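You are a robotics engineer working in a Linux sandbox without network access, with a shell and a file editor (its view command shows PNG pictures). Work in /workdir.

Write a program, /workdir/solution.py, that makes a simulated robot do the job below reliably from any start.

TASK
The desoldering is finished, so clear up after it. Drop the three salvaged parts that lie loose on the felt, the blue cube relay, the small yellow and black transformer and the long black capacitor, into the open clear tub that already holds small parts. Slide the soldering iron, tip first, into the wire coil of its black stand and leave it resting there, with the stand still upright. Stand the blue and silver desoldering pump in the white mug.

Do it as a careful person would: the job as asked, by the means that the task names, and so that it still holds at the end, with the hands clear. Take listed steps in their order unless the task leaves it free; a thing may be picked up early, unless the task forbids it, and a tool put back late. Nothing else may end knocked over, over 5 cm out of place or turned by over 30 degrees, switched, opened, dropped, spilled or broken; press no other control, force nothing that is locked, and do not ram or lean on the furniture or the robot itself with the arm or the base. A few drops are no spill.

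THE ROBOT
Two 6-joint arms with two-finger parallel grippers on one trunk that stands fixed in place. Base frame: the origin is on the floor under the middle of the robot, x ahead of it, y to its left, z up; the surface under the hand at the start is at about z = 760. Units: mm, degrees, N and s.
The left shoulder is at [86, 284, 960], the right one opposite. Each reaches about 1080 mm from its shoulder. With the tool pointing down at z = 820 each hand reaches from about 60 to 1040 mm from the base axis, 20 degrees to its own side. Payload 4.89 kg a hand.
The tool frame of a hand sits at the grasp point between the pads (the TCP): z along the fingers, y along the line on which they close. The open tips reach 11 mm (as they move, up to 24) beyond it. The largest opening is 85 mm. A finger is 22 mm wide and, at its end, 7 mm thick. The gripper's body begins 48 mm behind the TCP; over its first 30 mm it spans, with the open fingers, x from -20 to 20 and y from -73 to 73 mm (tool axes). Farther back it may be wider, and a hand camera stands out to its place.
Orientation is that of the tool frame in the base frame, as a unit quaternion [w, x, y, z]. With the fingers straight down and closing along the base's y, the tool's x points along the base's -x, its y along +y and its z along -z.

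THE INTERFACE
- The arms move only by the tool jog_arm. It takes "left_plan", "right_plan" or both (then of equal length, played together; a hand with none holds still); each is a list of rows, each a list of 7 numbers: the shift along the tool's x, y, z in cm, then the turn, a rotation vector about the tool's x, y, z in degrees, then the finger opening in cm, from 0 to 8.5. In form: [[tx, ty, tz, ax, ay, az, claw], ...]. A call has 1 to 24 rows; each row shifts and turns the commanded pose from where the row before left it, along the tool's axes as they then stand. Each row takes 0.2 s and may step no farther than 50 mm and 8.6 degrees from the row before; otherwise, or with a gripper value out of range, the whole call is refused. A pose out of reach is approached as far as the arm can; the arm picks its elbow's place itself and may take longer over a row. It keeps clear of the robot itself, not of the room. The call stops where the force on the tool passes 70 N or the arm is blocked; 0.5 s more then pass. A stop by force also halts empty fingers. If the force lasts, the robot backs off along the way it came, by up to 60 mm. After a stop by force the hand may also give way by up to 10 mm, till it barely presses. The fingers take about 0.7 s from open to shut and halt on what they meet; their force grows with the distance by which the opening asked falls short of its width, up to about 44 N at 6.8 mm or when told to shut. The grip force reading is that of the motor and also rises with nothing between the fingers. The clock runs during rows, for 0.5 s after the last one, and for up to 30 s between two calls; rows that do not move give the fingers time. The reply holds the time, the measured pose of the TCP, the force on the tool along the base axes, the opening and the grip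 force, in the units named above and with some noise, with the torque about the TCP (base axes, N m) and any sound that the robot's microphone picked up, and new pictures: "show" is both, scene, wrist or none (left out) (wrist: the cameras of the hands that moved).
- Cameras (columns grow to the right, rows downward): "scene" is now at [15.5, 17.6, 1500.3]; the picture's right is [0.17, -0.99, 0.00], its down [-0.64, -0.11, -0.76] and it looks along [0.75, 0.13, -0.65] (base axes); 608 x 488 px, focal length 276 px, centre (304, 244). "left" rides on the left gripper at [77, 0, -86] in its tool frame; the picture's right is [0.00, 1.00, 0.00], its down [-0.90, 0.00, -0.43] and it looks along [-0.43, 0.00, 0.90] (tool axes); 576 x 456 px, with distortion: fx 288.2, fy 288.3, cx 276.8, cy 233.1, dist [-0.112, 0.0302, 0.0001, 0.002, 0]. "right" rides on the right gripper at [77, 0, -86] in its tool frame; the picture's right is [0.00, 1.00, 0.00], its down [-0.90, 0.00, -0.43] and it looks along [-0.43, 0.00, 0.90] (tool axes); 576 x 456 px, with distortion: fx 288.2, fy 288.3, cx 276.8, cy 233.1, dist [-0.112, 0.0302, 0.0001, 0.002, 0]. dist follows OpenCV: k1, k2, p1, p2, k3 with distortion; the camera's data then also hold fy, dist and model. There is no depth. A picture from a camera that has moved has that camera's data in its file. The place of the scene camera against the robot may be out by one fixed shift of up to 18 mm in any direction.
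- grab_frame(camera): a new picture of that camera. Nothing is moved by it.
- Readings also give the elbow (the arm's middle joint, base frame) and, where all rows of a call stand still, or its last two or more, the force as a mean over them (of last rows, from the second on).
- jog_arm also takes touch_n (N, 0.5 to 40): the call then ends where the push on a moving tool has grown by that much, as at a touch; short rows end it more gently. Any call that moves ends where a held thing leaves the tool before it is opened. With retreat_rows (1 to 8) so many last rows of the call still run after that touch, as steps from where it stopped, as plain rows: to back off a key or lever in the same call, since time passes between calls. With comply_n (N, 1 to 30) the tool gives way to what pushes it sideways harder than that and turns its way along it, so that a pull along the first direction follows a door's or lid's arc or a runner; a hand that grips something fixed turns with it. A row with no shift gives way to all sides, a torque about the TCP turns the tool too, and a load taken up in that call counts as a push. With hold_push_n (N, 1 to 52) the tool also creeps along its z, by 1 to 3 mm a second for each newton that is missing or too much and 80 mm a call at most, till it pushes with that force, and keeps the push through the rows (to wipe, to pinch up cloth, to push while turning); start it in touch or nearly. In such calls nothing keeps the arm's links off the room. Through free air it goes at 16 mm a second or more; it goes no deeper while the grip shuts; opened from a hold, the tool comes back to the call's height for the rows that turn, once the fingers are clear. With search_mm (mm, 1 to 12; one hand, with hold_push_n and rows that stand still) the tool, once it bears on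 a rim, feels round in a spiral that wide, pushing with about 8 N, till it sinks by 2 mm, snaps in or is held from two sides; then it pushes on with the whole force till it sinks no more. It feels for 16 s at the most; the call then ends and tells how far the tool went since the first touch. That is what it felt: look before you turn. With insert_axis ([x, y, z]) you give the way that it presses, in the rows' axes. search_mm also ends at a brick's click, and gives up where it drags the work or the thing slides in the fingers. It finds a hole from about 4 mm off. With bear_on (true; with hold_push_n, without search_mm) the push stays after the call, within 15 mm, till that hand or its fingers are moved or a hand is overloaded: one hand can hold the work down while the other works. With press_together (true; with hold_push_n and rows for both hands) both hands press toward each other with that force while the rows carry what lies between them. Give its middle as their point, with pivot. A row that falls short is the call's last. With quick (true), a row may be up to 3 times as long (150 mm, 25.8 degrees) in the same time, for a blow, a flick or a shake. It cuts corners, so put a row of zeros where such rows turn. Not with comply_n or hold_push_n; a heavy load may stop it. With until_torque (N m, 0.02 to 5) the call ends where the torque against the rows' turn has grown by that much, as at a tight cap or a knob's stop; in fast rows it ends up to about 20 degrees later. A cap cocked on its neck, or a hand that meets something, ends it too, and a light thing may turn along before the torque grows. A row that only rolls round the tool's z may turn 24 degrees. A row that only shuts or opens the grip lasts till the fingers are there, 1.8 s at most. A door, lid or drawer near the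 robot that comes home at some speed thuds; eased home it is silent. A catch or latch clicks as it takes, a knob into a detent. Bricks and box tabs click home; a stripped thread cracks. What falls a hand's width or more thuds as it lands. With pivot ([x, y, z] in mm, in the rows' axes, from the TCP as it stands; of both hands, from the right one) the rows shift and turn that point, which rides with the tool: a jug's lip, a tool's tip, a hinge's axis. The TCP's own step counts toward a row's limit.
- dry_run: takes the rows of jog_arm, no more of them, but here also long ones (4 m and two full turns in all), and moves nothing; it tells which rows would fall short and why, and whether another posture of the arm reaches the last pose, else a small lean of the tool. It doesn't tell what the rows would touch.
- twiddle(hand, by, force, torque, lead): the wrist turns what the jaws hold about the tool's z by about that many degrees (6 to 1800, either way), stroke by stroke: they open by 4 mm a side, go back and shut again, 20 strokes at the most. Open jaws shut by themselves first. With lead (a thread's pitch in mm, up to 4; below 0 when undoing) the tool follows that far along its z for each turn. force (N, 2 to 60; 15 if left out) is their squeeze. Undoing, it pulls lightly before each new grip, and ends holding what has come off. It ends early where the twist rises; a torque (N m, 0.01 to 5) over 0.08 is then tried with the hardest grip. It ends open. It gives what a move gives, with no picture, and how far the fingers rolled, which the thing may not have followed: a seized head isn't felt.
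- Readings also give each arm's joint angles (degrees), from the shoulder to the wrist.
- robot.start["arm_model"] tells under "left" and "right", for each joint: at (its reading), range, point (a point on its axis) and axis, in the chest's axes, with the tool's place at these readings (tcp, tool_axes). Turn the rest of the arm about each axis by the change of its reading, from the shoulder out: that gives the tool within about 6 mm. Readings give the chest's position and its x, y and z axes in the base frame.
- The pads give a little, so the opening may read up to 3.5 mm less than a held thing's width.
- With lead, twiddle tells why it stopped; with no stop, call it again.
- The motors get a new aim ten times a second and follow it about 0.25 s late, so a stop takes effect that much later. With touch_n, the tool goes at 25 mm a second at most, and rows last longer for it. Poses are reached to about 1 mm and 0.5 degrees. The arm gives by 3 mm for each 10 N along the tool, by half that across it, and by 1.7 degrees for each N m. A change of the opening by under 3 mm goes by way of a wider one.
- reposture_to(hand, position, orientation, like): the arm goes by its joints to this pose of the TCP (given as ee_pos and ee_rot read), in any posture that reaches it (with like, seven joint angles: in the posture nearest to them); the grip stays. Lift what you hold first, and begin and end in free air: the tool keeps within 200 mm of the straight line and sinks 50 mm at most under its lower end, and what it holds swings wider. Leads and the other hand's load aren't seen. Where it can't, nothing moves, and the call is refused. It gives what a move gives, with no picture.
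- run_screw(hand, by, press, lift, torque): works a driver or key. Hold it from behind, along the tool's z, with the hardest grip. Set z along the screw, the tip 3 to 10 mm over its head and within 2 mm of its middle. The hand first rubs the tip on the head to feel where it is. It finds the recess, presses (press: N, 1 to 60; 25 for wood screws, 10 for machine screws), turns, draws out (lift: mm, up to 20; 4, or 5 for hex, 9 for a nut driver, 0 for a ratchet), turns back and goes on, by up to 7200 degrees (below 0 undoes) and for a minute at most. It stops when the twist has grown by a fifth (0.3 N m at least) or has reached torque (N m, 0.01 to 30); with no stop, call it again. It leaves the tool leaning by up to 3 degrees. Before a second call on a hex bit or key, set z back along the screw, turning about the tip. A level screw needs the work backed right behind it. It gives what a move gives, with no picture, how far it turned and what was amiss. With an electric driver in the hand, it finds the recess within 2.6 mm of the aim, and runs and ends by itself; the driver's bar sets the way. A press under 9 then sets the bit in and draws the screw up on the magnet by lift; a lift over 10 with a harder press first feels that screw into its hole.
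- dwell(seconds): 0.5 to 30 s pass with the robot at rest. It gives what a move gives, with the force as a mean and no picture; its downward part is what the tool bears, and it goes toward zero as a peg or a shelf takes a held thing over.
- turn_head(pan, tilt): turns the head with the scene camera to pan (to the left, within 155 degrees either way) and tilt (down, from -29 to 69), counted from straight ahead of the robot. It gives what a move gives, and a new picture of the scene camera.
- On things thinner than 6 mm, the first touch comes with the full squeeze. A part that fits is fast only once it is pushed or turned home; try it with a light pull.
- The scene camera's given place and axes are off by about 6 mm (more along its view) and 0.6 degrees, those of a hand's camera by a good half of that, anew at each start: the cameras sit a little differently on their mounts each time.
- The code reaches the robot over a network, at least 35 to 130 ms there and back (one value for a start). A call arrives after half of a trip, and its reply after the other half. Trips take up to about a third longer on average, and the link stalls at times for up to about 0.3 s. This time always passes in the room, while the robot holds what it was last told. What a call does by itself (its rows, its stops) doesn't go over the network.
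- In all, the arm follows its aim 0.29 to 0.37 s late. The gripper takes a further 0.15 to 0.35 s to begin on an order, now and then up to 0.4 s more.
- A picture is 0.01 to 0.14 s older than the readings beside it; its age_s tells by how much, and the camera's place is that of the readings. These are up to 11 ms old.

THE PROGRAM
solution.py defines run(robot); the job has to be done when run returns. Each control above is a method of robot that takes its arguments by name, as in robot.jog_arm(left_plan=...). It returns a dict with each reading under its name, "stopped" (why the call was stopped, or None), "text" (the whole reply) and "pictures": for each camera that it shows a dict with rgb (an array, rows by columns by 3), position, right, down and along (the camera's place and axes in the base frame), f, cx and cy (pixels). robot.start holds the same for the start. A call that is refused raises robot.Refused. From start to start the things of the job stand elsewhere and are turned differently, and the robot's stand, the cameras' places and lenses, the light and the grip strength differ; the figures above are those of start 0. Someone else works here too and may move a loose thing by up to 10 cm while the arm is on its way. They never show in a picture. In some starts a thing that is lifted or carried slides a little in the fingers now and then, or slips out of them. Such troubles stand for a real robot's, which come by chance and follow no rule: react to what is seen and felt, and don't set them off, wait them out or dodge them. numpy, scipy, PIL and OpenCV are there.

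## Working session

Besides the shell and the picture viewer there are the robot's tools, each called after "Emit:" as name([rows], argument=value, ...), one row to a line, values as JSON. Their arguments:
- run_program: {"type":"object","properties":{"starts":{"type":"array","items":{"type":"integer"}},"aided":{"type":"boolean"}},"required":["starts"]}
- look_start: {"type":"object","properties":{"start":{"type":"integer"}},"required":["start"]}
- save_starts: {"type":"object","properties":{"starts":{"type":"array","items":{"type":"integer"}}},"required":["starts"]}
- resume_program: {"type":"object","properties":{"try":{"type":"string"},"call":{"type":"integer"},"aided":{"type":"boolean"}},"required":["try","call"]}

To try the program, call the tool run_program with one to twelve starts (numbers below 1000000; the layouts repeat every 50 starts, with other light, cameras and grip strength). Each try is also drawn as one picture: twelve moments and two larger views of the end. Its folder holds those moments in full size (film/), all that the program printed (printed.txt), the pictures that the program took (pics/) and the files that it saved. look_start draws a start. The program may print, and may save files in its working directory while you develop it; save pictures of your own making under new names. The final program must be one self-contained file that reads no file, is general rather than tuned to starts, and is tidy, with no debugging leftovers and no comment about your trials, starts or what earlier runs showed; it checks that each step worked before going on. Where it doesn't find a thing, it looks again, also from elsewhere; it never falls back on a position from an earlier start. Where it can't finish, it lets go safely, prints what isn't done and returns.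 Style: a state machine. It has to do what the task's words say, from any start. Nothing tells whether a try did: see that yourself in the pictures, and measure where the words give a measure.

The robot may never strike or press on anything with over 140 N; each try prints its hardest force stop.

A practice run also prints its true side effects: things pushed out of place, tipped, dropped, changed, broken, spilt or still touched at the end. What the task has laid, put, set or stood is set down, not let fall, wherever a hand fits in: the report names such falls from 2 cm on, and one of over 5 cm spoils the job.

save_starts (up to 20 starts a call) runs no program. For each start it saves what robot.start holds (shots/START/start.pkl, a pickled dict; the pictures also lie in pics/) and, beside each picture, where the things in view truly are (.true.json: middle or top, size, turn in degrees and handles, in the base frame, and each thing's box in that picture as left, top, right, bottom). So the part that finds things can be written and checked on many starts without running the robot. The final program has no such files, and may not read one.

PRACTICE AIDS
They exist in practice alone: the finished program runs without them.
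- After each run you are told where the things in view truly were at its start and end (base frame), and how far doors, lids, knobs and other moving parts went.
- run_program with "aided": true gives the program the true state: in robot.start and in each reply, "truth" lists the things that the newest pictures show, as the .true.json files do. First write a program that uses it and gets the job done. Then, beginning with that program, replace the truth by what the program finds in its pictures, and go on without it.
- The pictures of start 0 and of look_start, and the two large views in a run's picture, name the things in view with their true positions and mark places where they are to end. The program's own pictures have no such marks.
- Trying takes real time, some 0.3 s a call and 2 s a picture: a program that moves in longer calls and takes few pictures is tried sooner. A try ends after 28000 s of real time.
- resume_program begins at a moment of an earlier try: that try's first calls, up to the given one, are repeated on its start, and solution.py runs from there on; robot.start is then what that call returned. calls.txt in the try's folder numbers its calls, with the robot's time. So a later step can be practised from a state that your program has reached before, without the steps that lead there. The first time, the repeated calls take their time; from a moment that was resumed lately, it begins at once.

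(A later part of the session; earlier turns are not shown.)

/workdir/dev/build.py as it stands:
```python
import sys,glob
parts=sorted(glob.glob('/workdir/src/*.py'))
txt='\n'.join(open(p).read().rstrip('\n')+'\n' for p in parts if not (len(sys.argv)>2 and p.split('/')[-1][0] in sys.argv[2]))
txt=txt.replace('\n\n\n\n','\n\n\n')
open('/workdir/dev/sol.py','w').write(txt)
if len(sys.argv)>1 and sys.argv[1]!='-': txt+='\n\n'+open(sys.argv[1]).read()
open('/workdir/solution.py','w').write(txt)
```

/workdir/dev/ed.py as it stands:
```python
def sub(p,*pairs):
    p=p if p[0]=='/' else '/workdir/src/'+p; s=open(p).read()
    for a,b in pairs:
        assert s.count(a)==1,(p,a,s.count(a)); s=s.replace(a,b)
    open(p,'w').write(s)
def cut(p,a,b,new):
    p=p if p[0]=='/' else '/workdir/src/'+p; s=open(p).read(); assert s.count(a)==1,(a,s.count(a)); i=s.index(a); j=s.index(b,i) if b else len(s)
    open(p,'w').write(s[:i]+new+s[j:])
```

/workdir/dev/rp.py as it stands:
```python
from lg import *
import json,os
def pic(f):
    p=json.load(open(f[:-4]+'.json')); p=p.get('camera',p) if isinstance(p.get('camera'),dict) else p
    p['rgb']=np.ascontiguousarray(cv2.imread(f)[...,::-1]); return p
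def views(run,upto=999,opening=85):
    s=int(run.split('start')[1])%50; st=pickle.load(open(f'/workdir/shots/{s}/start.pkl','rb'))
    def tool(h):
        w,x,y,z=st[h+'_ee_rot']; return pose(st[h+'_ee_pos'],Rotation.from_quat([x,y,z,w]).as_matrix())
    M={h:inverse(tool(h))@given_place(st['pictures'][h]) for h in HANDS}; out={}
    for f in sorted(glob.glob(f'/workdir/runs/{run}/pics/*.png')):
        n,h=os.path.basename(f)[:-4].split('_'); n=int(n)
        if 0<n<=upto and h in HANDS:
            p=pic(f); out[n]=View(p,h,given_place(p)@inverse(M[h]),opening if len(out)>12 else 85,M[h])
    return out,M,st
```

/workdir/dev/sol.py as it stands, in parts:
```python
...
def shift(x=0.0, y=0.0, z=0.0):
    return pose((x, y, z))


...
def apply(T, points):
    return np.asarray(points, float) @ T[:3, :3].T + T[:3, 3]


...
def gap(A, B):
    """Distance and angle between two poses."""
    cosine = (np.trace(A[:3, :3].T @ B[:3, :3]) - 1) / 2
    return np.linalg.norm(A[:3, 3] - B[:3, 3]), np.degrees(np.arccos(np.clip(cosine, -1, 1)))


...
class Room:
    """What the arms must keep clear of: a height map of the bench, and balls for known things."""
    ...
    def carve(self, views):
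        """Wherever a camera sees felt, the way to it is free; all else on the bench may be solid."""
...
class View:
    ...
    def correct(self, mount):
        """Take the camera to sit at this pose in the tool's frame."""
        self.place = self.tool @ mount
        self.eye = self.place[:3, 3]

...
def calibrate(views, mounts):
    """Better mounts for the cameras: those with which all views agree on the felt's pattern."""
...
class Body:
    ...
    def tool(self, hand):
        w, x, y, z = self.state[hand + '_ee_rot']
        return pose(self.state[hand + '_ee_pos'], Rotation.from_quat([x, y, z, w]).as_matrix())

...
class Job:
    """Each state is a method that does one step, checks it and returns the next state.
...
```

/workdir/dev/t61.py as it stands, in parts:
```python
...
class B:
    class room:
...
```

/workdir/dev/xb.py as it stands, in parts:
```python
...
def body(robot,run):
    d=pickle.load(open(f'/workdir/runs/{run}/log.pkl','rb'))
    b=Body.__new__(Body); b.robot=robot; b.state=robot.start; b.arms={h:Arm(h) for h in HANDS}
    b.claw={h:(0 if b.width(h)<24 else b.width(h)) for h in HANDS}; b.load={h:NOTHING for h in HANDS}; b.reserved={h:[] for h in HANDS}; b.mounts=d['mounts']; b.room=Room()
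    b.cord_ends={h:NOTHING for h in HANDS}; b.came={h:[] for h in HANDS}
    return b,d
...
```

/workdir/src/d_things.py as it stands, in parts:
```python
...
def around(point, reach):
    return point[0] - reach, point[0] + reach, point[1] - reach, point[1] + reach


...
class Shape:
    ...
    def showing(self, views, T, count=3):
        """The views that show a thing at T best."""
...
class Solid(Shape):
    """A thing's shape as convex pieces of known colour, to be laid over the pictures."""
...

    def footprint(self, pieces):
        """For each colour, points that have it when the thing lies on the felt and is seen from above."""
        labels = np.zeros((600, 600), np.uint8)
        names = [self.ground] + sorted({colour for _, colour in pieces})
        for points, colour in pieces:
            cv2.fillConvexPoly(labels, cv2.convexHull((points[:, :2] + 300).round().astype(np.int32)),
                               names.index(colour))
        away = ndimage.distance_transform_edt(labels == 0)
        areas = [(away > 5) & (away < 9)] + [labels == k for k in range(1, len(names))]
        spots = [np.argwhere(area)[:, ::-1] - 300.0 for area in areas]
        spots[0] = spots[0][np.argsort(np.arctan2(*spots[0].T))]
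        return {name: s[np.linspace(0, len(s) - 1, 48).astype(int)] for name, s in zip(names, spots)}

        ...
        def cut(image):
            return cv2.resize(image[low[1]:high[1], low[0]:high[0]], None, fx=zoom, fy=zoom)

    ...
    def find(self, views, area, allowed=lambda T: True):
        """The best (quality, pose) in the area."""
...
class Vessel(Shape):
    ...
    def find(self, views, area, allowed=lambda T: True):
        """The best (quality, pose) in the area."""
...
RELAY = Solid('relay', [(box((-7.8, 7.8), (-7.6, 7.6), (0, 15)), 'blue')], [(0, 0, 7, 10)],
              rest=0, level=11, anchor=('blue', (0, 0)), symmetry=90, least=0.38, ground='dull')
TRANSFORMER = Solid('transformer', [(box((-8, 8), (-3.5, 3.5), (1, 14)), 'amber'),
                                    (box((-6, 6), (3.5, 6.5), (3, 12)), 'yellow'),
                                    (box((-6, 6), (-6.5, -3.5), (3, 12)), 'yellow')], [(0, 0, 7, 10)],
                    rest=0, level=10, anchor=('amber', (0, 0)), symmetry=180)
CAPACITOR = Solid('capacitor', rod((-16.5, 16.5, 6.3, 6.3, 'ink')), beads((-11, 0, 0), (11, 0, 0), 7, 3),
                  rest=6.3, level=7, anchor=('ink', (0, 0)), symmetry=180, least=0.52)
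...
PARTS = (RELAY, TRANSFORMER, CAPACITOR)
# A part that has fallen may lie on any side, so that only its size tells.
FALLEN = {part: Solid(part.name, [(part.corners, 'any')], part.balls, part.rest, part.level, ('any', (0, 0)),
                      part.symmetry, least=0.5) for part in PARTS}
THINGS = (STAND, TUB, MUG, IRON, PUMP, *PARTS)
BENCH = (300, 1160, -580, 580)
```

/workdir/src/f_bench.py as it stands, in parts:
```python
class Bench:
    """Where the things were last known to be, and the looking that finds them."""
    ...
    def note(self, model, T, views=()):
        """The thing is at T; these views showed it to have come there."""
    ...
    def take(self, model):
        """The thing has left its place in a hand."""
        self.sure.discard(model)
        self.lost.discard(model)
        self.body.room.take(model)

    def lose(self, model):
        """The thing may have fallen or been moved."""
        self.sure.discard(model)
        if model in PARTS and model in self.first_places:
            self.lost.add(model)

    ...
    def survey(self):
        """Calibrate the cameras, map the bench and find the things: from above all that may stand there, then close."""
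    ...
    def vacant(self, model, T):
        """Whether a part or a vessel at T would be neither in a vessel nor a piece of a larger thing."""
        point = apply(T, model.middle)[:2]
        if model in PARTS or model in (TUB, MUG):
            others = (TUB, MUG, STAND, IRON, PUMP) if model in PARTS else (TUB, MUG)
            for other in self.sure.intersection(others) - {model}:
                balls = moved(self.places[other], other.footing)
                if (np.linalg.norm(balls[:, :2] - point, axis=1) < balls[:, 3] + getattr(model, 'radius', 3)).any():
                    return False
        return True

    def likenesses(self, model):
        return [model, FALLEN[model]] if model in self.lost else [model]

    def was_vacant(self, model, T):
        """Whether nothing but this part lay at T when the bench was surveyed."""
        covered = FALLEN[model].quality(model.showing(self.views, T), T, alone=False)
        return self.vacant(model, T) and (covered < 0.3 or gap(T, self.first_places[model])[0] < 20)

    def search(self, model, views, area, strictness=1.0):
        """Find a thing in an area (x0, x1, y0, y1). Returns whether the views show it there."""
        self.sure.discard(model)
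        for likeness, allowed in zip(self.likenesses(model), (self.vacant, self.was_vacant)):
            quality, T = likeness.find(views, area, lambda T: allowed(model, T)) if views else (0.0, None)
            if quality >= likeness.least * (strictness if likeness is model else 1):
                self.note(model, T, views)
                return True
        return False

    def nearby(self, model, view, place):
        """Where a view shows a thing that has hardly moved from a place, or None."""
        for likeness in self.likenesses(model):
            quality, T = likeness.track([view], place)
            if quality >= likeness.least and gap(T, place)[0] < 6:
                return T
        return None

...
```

View /workdir/view/a.png

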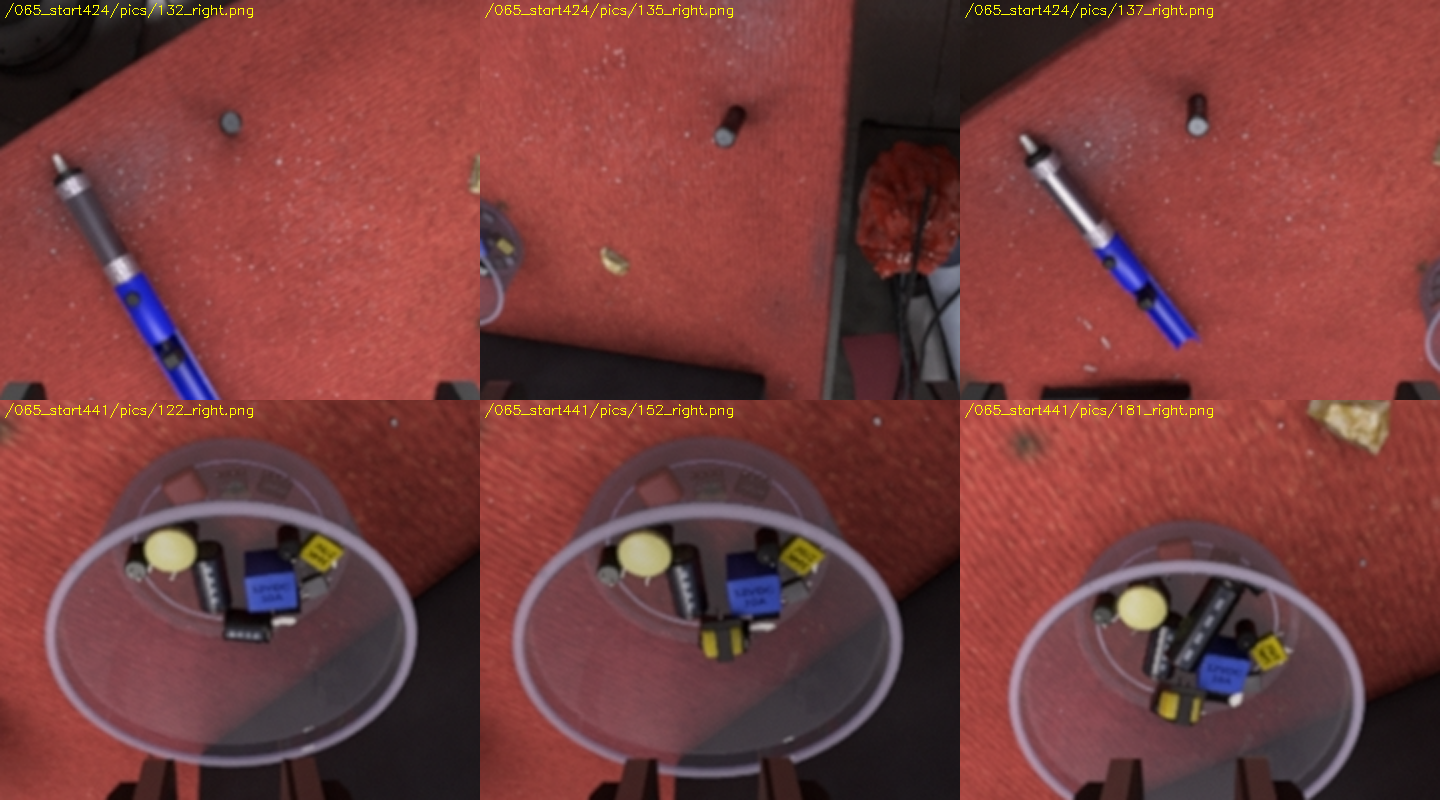

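```bash
cd /workdir/dev && python - <<'E'
from ed import *
cut('d_things.py','# A part that has fallen','THINGS = ','''FALLEN = {part: [part.outline('any')] for part in PARTS}
FALLEN[CAPACITOR].append(CAPACITOR.on_end('ink'))
''')
sub('d_things.py',('''    def footprint(self, pieces):
''','''    def outline(self, colour):
        """A likeness for the thing when it may lie on any side, so that only its size tells."""
        return Solid(self.name, [(self.corners, colour)], self.balls, self.rest, self.level, (colour, (0, 0)),
                     self.symmetry, least=0.5)

    def on_end(self, colour):
        """A likeness for a round thing that stands on its end."""
        return Solid(self.name, [(self.corners[:, ::-1], colour)], self.balls, self.length / 2, self.length / 2,
                     (colour, (0, 0)), symmetry=1, least=0.5)

    def footprint(self, pieces):
'''))
cut('f_bench.py','    def likenesses','            if quality >= likeness.least * (strictness','''    def likenesses(self, model):
        return [model, *FALLEN[model]] if model in self.lost else [model]

    def plausible(self, model, likeness, T):
        """Whether a thing may be at T. A mere likeness counts only where nothing else lay at the survey."""
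        if likeness is not model and gap(T, self.first_places[model])[0] > 24:
            if likeness.quality(likeness.showing(self.views, T), T, alone=False) > 0.3:
                return False
        return self.vacant(model, T)

    def search(self, model, views, area, strictness=1.0):
        """Find a thing in an area (x0, x1, y0, y1). Returns whether the views show it there."""
        self.sure.discard(model)
        for likeness in self.likenesses(model) if views else ():
            quality, T = likeness.find(views, area, lambda T: self.plausible(model, likeness, T))
''')
E
python build.py trace.py; cat > t74.py <<'E'
from rp import *
VV,M,st=views('065_start424',200,85); V=list(VV.values())
M=calibrate(V[:12],M)
for v in V: v.correct(M[v.hand])
class B: room=Room()
B.room.carve(V[:12]); b=Bench(B); b.views=V[:12]
for m in THINGS: b.search(m,b.views,BENCH)
b.lose(CAPACITOR); b.take(RELAY); b.take(TRANSFORMER)
for ns in ([132],[135],[137],[132,135],[132,135,137],[143],[145],[148],[n for n in VV if 150<n<185],[121],[123]):
    vs=[VV[n] for n in ns]; out=[]
    for L in b.likenesses(CAPACITOR):
        q,T=L.find(vs,BENCH if len(ns)>5 else around((470,170),200),lambda T:b.plausible(CAPACITOR,L,T)); out.append((round(q,2),None if T is None else T[:2,3].round(1).tolist()))
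    print(ns,out)
E
python t74.py; grep -n . ../runs/065_start424/calls.txt | sed -n 96,112p | tr '\n' ' '
```

```text
[132] [(0.47, [395.0, 299.0]), (0.42, [564.0, 299.1]), (0.69, [463.2, 174.6])]
[135] [(0.49, [467.6, 182.0]), (0.27, [563.0, 302.0]), (0.64, [464.5, 175.0])]
[137] [(0.06, [351.0, 3.0]), (0.38, [561.0, 303.0]), (0.52, [465.2, 173.8])]
[132, 135] [(0.39, [465.0, 179.5]), (0.36, [562.5, 300.0]), (0.66, [464.0, 174.5])]
[132, 135, 137] [(0.25, [388.0, 255.0]), (0.37, [563.5, 300.1]), (0.61, [464.1, 174.4])]
[143] [(0.49, [391.0, 322.0]), (0.44, [564.5, 301.0]), (0.73, [465.5, 173.5])]
[145] [(0.67, [471.2, 182.0]), (0.29, [563.8, 297.8]), (0.74, [465.5, 173.9])]
[148] [(0.45, [470.1, 166.0]), (0.42, [568.9, 297.0]), (0.59, [466.0, 174.2])]
[151, 154, 156, 158, 160, 162, 169, 171, 173, 176, 178, 181] [(0.34, [882.2, -218.0]), (0.39, [571.2, 297.0]), (0.64, [465.2, 173.8])]
[121] [(0.8, [467.8, 170.0]), (0.61, [472.0, 169.9]), (0.0, None)]
[123] [(0.88, [468.1, 170.0]), (0.61, [474.2, 170.1]), (0.25, [474.5, 144.5])]
96:96 214.5 s jog_arm 97:97 214.7 s grab_frame 98:98 216.9 s jog_arm 99:99 217.1 s grab_frame 100:100 218.1 s jog_arm 101:101 219.7 s jog_arm 102:102 221.4 s jog_arm 103:103 223.7 s jog_arm 104:104 225.4 s jog_arm 105:105 227.2 s jog_arm 106:106 229.3 s jog_arm 107:107 229.4 s grab_frame 108:108 234.8 s jog_arm 109:109 234.9 s grab_frame 110:110 240.5 s jog_arm 111:111 240.6 s grab_frame 112:112 246.6 s jog_arm 
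```

```bash
cd /workdir/dev && python - <<'E'
from ed import *
cut('f_bench.py','    def plausible','    def nearby','''    def plausible(self, model, likeness, views, T):
        """Whether a thing may be at T. A mere likeness counts only where nothing else lay at the survey."""
        if likeness is not model and gap(T, self.first_places[model])[0] > 24:
            then, now = (likeness.quality(likeness.showing(some, T), T, alone=False) for some in (self.views, views))
            if then > 0.4 * now:
                return False
        return self.vacant(model, T)

    def search(self, model, views, area, strictness=1.0):
        """Find a thing in an area (x0, x1, y0, y1). Returns whether the views show it there."""
        self.sure.discard(model)
        best = 1.0
        for likeness in self.likenesses(model) if views else ():
            quality, T = likeness.find(views, area, lambda T: self.plausible(model, likeness, views, T))
            quality /= likeness.least * (strictness if likeness is model else 1)
            if quality >= best:
                best = quality
                self.note(model, T, views)
        return model in self.sure

''')
sub('f_bench.py',('''        """Whether a part or a vessel at T would be neither in a vessel nor a piece of a larger thing."""
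        point = apply(T, model.middle)[:2]
''','''        """Whether a thing at T is on the bench; a part or a vessel also neither in a vessel nor a piece of a tool."""
        point, edges = apply(T, model.middle)[:2], self.body.room.edges
'''),('''                    return False
        return True

    def likenesses''','''                    return False
        return edges[1] - 10 < point[0] < edges[-1] + 10

    def likenesses'''))
sub('/workdir/dev/t74.py',("b.plausible(CAPACITOR,L,T)","b.plausible(CAPACITOR,L,vs,T)"))
E
python build.py trace.py; python t74.py; cat > hook.py <<'E'
_b0=Job.begin
def begin(s):
    o=_b0(s); b=s.bench; T=shift(470,170,766.3); b.places[CAPACITOR]=shift(z=100)@T; b.first_places[CAPACITOR]=T; b.lose(CAPACITOR); return o
Job.begin=begin
job.chores=[c for c in job.chores if c.thing is CAPACITOR]; job.inspected=True
E
```

```text
[132] [(0.0, None), (0.26, [463.0, 177.0]), (0.69, [463.2, 174.6])]
[135] [(0.49, [467.6, 182.0]), (0.25, [474.0, 185.0]), (0.64, [464.5, 175.0])]
[137] [(0.0, None), (0.28, [477.0, 165.0]), (0.52, [465.2, 173.8])]
[132, 135] [(0.39, [465.0, 179.5]), (0.25, [465.5, 180.0]), (0.66, [464.0, 174.5])]
[132, 135, 137] [(0.16, [678.5, 20.9]), (0.0, None), (0.61, [464.1, 174.4])]
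[143] [(0.0, None), (0.28, [467.0, 171.5]), (0.73, [465.5, 173.5])]
[145] [(0.67, [471.2, 182.0]), (0.24, [478.4, 193.1]), (0.74, [465.5, 173.9])]
[148] [(0.45, [470.1, 166.0]), (0.25, [473.0, 162.5]), (0.59, [466.0, 174.2])]
[151, 154, 156, 158, 160, 162, 169, 171, 173, 176, 178, 181] [(0.34, [882.2, -218.0]), (0.19, [398.5, -537.6]), (0.64, [465.2, 173.8])]
[121] [(0.8, [467.8, 170.0]), (0.61, [472.0, 169.9]), (0.0, None)]
[123] [(0.88, [468.1, 170.0]), (0.61, [474.2, 170.1]), (0.25, [474.5, 144.5])]
```

Emit:
resume_program(try="065_start424", call=106, aided=true)

```text
start 424: the program crashed; ended at 229 s after 0 calls; force stops 0; side effects: none; picture: runs/066_start424/film.png
truly, at the start (base frame, mm): small yellow transformer middle [570.0, 180.0, 768.0], turned -90.0 degrees; clear parts tub middle [689.0, 287.0, 788.0], turned -56.0 degrees; blue relay middle [664.0, 136.0, 767.0], turned 44.0 degrees; long black capacitor middle [470.0, 170.0, 766.0], turned -90.0 degrees; soldering iron middle [535.0, -255.0, 771.0], turned -94.0 degrees; iron stand coil top [696.0, -27.0, 803.0], turned -117.0 degrees; blue desoldering pump middle [529.0, 71.0, 770.0], turned -1.0 degrees; mug middle [871.0, 132.0, 807.0], turned -124.0 degrees; soldering iron stand middle [699.0, -42.0, 818.0], turned -117.0 degrees; black speaker cabinet middle [611.0, 528.0, 945.0], turned -90.0 degrees; rosin lump middle [568.0, 300.0, 764.0], turned -90.0 degrees; desoldering pump release button middle [524.0, 71.0, 784.0], slid to -0.0 (shut 0.0, open 3.0); black transistor middle [674.0, 310.0, 766.0], turned -6.0 degrees; pale yellow disc capacitor middle [705.0, 272.0, 776.0], turned -37.0 degrees; black capacitor middle [690.0, 316.0, 770.0], turned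 69.0 degrees; desoldering pump plunger middle [565.0, 70.0, 774.0], slid to 45.0 (shut 0.0, open 48.0)
truly, at the end (base frame, mm): small yellow transformer middle [700.0, 294.0, 783.0], turned 41.0 degrees; clear parts tub middle [689.0, 287.0, 788.0], turned -57.0 degrees; blue relay middle [681.0, 286.0, 771.0], turned 92.0 degrees; long black capacitor middle [465.0, 174.0, 777.0], turned -81.0 degrees; soldering iron middle [535.0, -255.0, 771.0], turned -94.0 degrees; iron stand coil top [696.0, -27.0, 803.0], turned -117.0 degrees; blue desoldering pump middle [529.0, 71.0, 770.0], turned -1.0 degrees; mug middle [871.0, 132.0, 807.0], turned -124.0 degrees; soldering iron stand middle [699.0, -42.0, 818.0], turned -117.0 degrees; desoldering pump release button middle [524.0, 71.0, 784.0], slid to -0.0 (shut 0.0, open 3.0); desoldering pump plunger middle [565.0, 70.0, 774.0], slid to 45.0 (shut 0.0, open 48.0); rosin lump middle [568.0, 300.0, 764.0], turned -90.0 degrees; small black capacitor middle [668.0, 283.0, 769.0], turned -61.0 degrees; red film capacitor middle [696.0, 257.0, 767.0], turned 13.0 degrees; pale yellow disc capacitor middle [706.0, 271.0, 776.0], turned -39.0 degrees; dark grey inductor middle [704.0, 270.0, 769.0], turned -57.0 degrees
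truly, parts that move: desoldering pump release button slides from 0 (shut) to 3 (open) mm: -0 at the start, -0 to -0 on the way, -0 at the end; desoldering pump plunger slides from 0 (shut) to 48 (open) mm: 45 at the start, 45 to 45 on the way, 45 at the end; soldering iron heat dial turns from 0 (shut) to 250 (open) degrees: 150 at the start, 150 to 150 on the way, 150 at the end; brass wool slides from 0 (shut) to 14 (open) mm: -0 at the start, -0 to -0 on the way, -0 at the end; tweezers leg turns from 0 (shut) to 5 (open) degrees: -0 at the start, -0 to -0 on the way, -0 at the end
Traceback (most recent call last):
  File "solution.py", line 1957, in run
    job=_J['job']=Job(_R(robot)); job.robot=job.body.robot
                  ~~~^^^^^^^^^^^
  File "solution.py", line 1441, in __init__
    self.body = Body(robot)
                ~~~~^^^^^^^
  File "solution.py", line 845, in __init__
    self.mounts = {hand: inverse(self.tool(hand)) @ given_place(robot.start['pictures'][hand]) for hand in HANDS}
                                                                ~~~~~~~~~~~~~~~~~~~~~~~^^^^^^
KeyError: 'left'
```

```bash
cd /workdir && ls; cat dev/trace.py; echo ------; cat dev/hook.py; echo -----; cat dev/hook_census.py; wc -l src/*.py
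```

```text
dev
pics
runs
shots
solution.py
src
start0
trace.txt
view
# ---- dev tracing
import pickle, time, sys, functools
sys.path.insert(0,'/workdir/dev')
np.set_printoptions(precision=1,suppress=True,linewidth=200)
_LOG=[]; _JOG=[]; _F=open('trace.txt','w'); _T={}; _t0=time.time(); _J={}
def _p(*a): print(f'[{time.time()-_t0:4.0f}|{_J["job"].body.state["time_s"]:5.1f}|c{_J.get("n",0)}]',*a,file=_F,flush=True)
_NAMES={'relay':'blue relay','transformer':'small yellow transformer','capacitor':'long black capacitor','iron':'soldering iron','pump':'blue desoldering pump','stand':'soldering iron stand','tub':'clear parts tub','mug':'mug'}
def _err(m,T):
    t=_T.get(_NAMES[m.name])
    if t is None or T is None or 'centre' not in t: return ''
    c=np.array(t['centre']); y=t['yaw']
    if m is MUG: c=c-19*heading(y)
    if m is STAND: c=c-13.5*heading(y+90)
    if m is CAPACITOR: y+=90
    mid={'iron':(120.5,0,0),'pump':(104,0,0)}.get(m.name,(0,0,0)); sym=getattr(m,'symmetry',1e-6)
    return 'err',np.r_[(apply(T,mid)-c)[:3 if m.name in('iron','pump') else 2],(yaw_of(T)-y+sym/2)%sym-sym/2],'tilt',t.get('tilt')
class _R:
    def __init__(s,r): s.r=r; s.start=r.start; s.Refused=r.Refused
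    def __getattr__(s,n):
        def call(**k):
            _J['n']=_J.get('n',0)+1
            o=getattr(s.r,n)(**k)
            for t in o.get('truth') or []: _T[t['name']]=t
            if n=='grab_frame':
                b=_J['job'].body; h=k['camera']
                _LOG.append(dict(tag=_J.get('state'),hand=h,pic=o['pictures'][h],tool=b.tool(h),opening=b.width(h),truth=o.get('truth'),mount=b.mounts[h],call=_J['n'],hold=_J['job'].hold,chore=_J['job'].chore and _J['job'].chore.thing.name,holder=_J['job'].hand))
            if n=='jog_arm':
                h='left' if 'left_plan' in k else 'right'; f=np.array(o[h+'_contact_force'])
                _JOG.append(dict(call=_J['n'],hand=h,rows=k[h+'_plan'],pos=o[h+'_ee_pos'],q=o[h+'_joint angles'],f=f,w=o[h+'_width'],stopped=o['stopped'],text=o['text']))
                snd=[l[-70:] for l in o['text'].split('\n') if 'sound' in l.lower() or 'heard' in l.lower() or 'out of reach' in l]
                if o['stopped'] or np.abs(f).max()>3.5 or snd or 'touch_n' in k: _p('  jog',h,np.array(o[h+'_ee_pos']),'F',f,'w',o[h+'_width'],(o['stopped'] or '')[:110],*snd)
            return o
        return call
def _wrap(cls,name,fmt):
    f=getattr(cls,name)
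    @functools.wraps(f)
    def g(s,*a,**k):
        o=f(s,*a,**k); t=fmt(s,o,*a,**k)
        if t: _p('  '+name,*t)
        return o
    setattr(cls,name,g)
for _c in (Solid,Vessel):
    _wrap(_c,'find',lambda s,o,*a,**k:(s.name,f'{o[0]:.2f}',None if o[1] is None else np.r_[o[1][:2,3],yaw_of(o[1])],*_err(s,o[1])))
_wrap(Solid,'track',lambda s,o,*a,**k:(s.name,f'{o[0]:.2f}',*_err(s,o[1])))
_note=Bench.note
def _n2(s,m,T,*a):
    if m in s.places and m in (TUB,MUG,STAND) and gap(s.places[m],T)[0]>6: _p('  MOVED',m.name,T[:2,3]-s.places[m][:2,3],*_err(m,T))
    if m is STAND and _J.get('state') in ('align','lower'): _p('  stand at',*_err(m,T))
    return _note(s,m,T,*a)
Bench.note=_n2
_wrap(Body,'soar',lambda s,o,h,T,*a:(s.tool(h)[:3,3],'from',T[:3,3]))
_wrap(Job,'carry',lambda s,o:('seat',s.seat[:3,3],'z',s.seat[:3,2]*10))
_wrap(Body,'set_claw',lambda s,o,h,w:(h,round(w),'->',s.width(h)) if w==0 else None)
_wrap(Body,'gaze',lambda s,o,h,p,*a,**k:(h,o,o and (s.tool(h)@s.mounts[h])[:3,3]-p))
_wrap(Job,'best_grip',lambda s,o,**k:(o[0],o[1][:3,3],'yaw',round(yaw_of(o[1])),'pitch',round(np.degrees(np.arcsin(o[1][2,0]))),'roll',round(np.degrees(np.arcsin(o[1][2,1])))))
_wrap(Job,'measure_hold',lambda s,o,*a:('tip',s.hold[:3,3],'axis',np.degrees(np.arcsin(s.hold[2:3,0])),*_err(s.chore.thing,s.body.tool(s.hand)@s.hold)))
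def _where():
    j=_J['job']; C=j.bench.places[STAND]@COIL; p=(inverse(C)@j.body.tool(j.hand)@j.hold@shift(68))[:3,3]; return np.array([68-p[0],p[1],p[2]])
_W=[]
_wrap(Body,'jog',lambda s,o,*a,**k:_W.append(_where()) if 'hold_push_n' in k else None)
_wrap(Job,'ease',lambda s,o:('work_in',o.__name__,*[f'{w[0]:.0f}' for w in _W],'uv',_W[-1][1:],_W.clear() or ''))
_wrap(Bench,'cord_return',lambda s,o:(o,))
_wrap(Bench,'aside',lambda s,o,m,c:(o[:3,3]-s.places[m][:3,3],))
_wrap(Job,'make_way',lambda s,o,v:(o,) if o else None)
_wrap(Job,'resting',lambda s,o,*a:(o,))
_wrap(Tool,'fit_free',lambda s,o,V,T,*a:(s.name,f'{s.quality(V,o,False):.2f}','moved',np.array(gap(o,T)),'elev',round(np.degrees(np.arcsin(o[2,0]))),*_err(s,o)))
_lower=Job.lower
def _l(s):
    o=_lower(s)
    if s.chore.thing is IRON: _p('  touch at',_where())
    return o
_l.__name__='lower'; Job.lower=_l
def _state(name):
    f=getattr(Job,name)
    @functools.wraps(f)
    def g(s):
        _J['state']=name; _p(name.upper(),s.chore.thing.name if s.chore else '')
        try: return f(s)
        except Exception as e: _p('!!',repr(e)); raise
    setattr(Job,name,g)
for _n in 'begin overlook approach grasp set_aside hoist unhook carry align lower find_bore press_home ease back_out release verify recover relocate set_down inspect finish'.split():
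    if hasattr(Job,_n): _state(_n)
class _Stop(BaseException): pass
def run(robot):
    job=_J['job']=Job(_R(robot)); job.robot=job.body.robot
    try:
        globals()['job']=job; exec(open('/workdir/dev/hook.py').read(),globals()); job.run()
    except _Stop: pass
    finally:
        _p('END'); pickle.dump(dict(log=_LOG,jog=_JOG,mounts=job.body.mounts,height=getattr(job.body.room,'height',None)),open('log.pkl','wb'))
------
_b0=Job.begin
def begin(s):
    o=_b0(s); b=s.bench; T=shift(470,170,766.3); b.places[CAPACITOR]=shift(z=100)@T; b.first_places[CAPACITOR]=T; b.lose(CAPACITOR); return o
Job.begin=begin
job.chores=[c for c in job.chores if c.thing is CAPACITOR]; job.inspected=True
-----
def _census(logs):
    out={}
    for l in logs:
        for t in l['truth'] or []:
            if 'centre' in t and 'yaw' in t and 'moves' not in t:
                x=(*t['centre'],t['yaw'],t.get('tilt') or 0)
                if all(np.linalg.norm(np.subtract(x[:3],y[:3]))>4 for y in out.get(t['name'],[])): out.setdefault(t['name'],[]).append(x)
    return out
def _wide():
    b=job.body; st=job.bench.first_places[STAND]; h='right' if abs(yaw_of(st)+117)<60 else 'left'
    B=shift(*st[:3,3])@turn(z=yaw_of(st)+117); b.park(OTHER[h]); n=len(_LOG)
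    for p in ((-200,-400,0),(50,-300,0)):
        if b.gaze(h,apply(B,p),[-UP],400): b.look(h)
    b.park(h); return _census(_LOG[n:])
_b0=Job.begin
def begin(s):
    global _before
    o=_b0(s); _before=_wide(); return o
Job.begin=begin
_f0=Job.finish
def finish(s):
    o=_f0(s); out=[]
    for name,v in _wide().items():
        for x in v:
            if name in _before and name not in _NAMES.values() and 'cord' not in name:
                y=min(_before[name],key=lambda y:np.linalg.norm(np.subtract(x[:3],y[:3]))); d=np.linalg.norm(np.subtract(x[:3],y[:3])); a=(x[3]-y[3]+180)%360-180
                if d>8 or abs(a)>10: out.append(f'{name} {d:.0f}mm {a:.0f}deg;')
    _p('W census',*out); return o
Job.finish=finish
  136 src/a_base.py
  167 src/b_arm.py
  163 src/c_view.py
  354 src/d_things.py
  232 src/e_robot.py
  206 src/f_bench.py
  161 src/g_chores.py
  446 src/h_job.py
 1865 total
```

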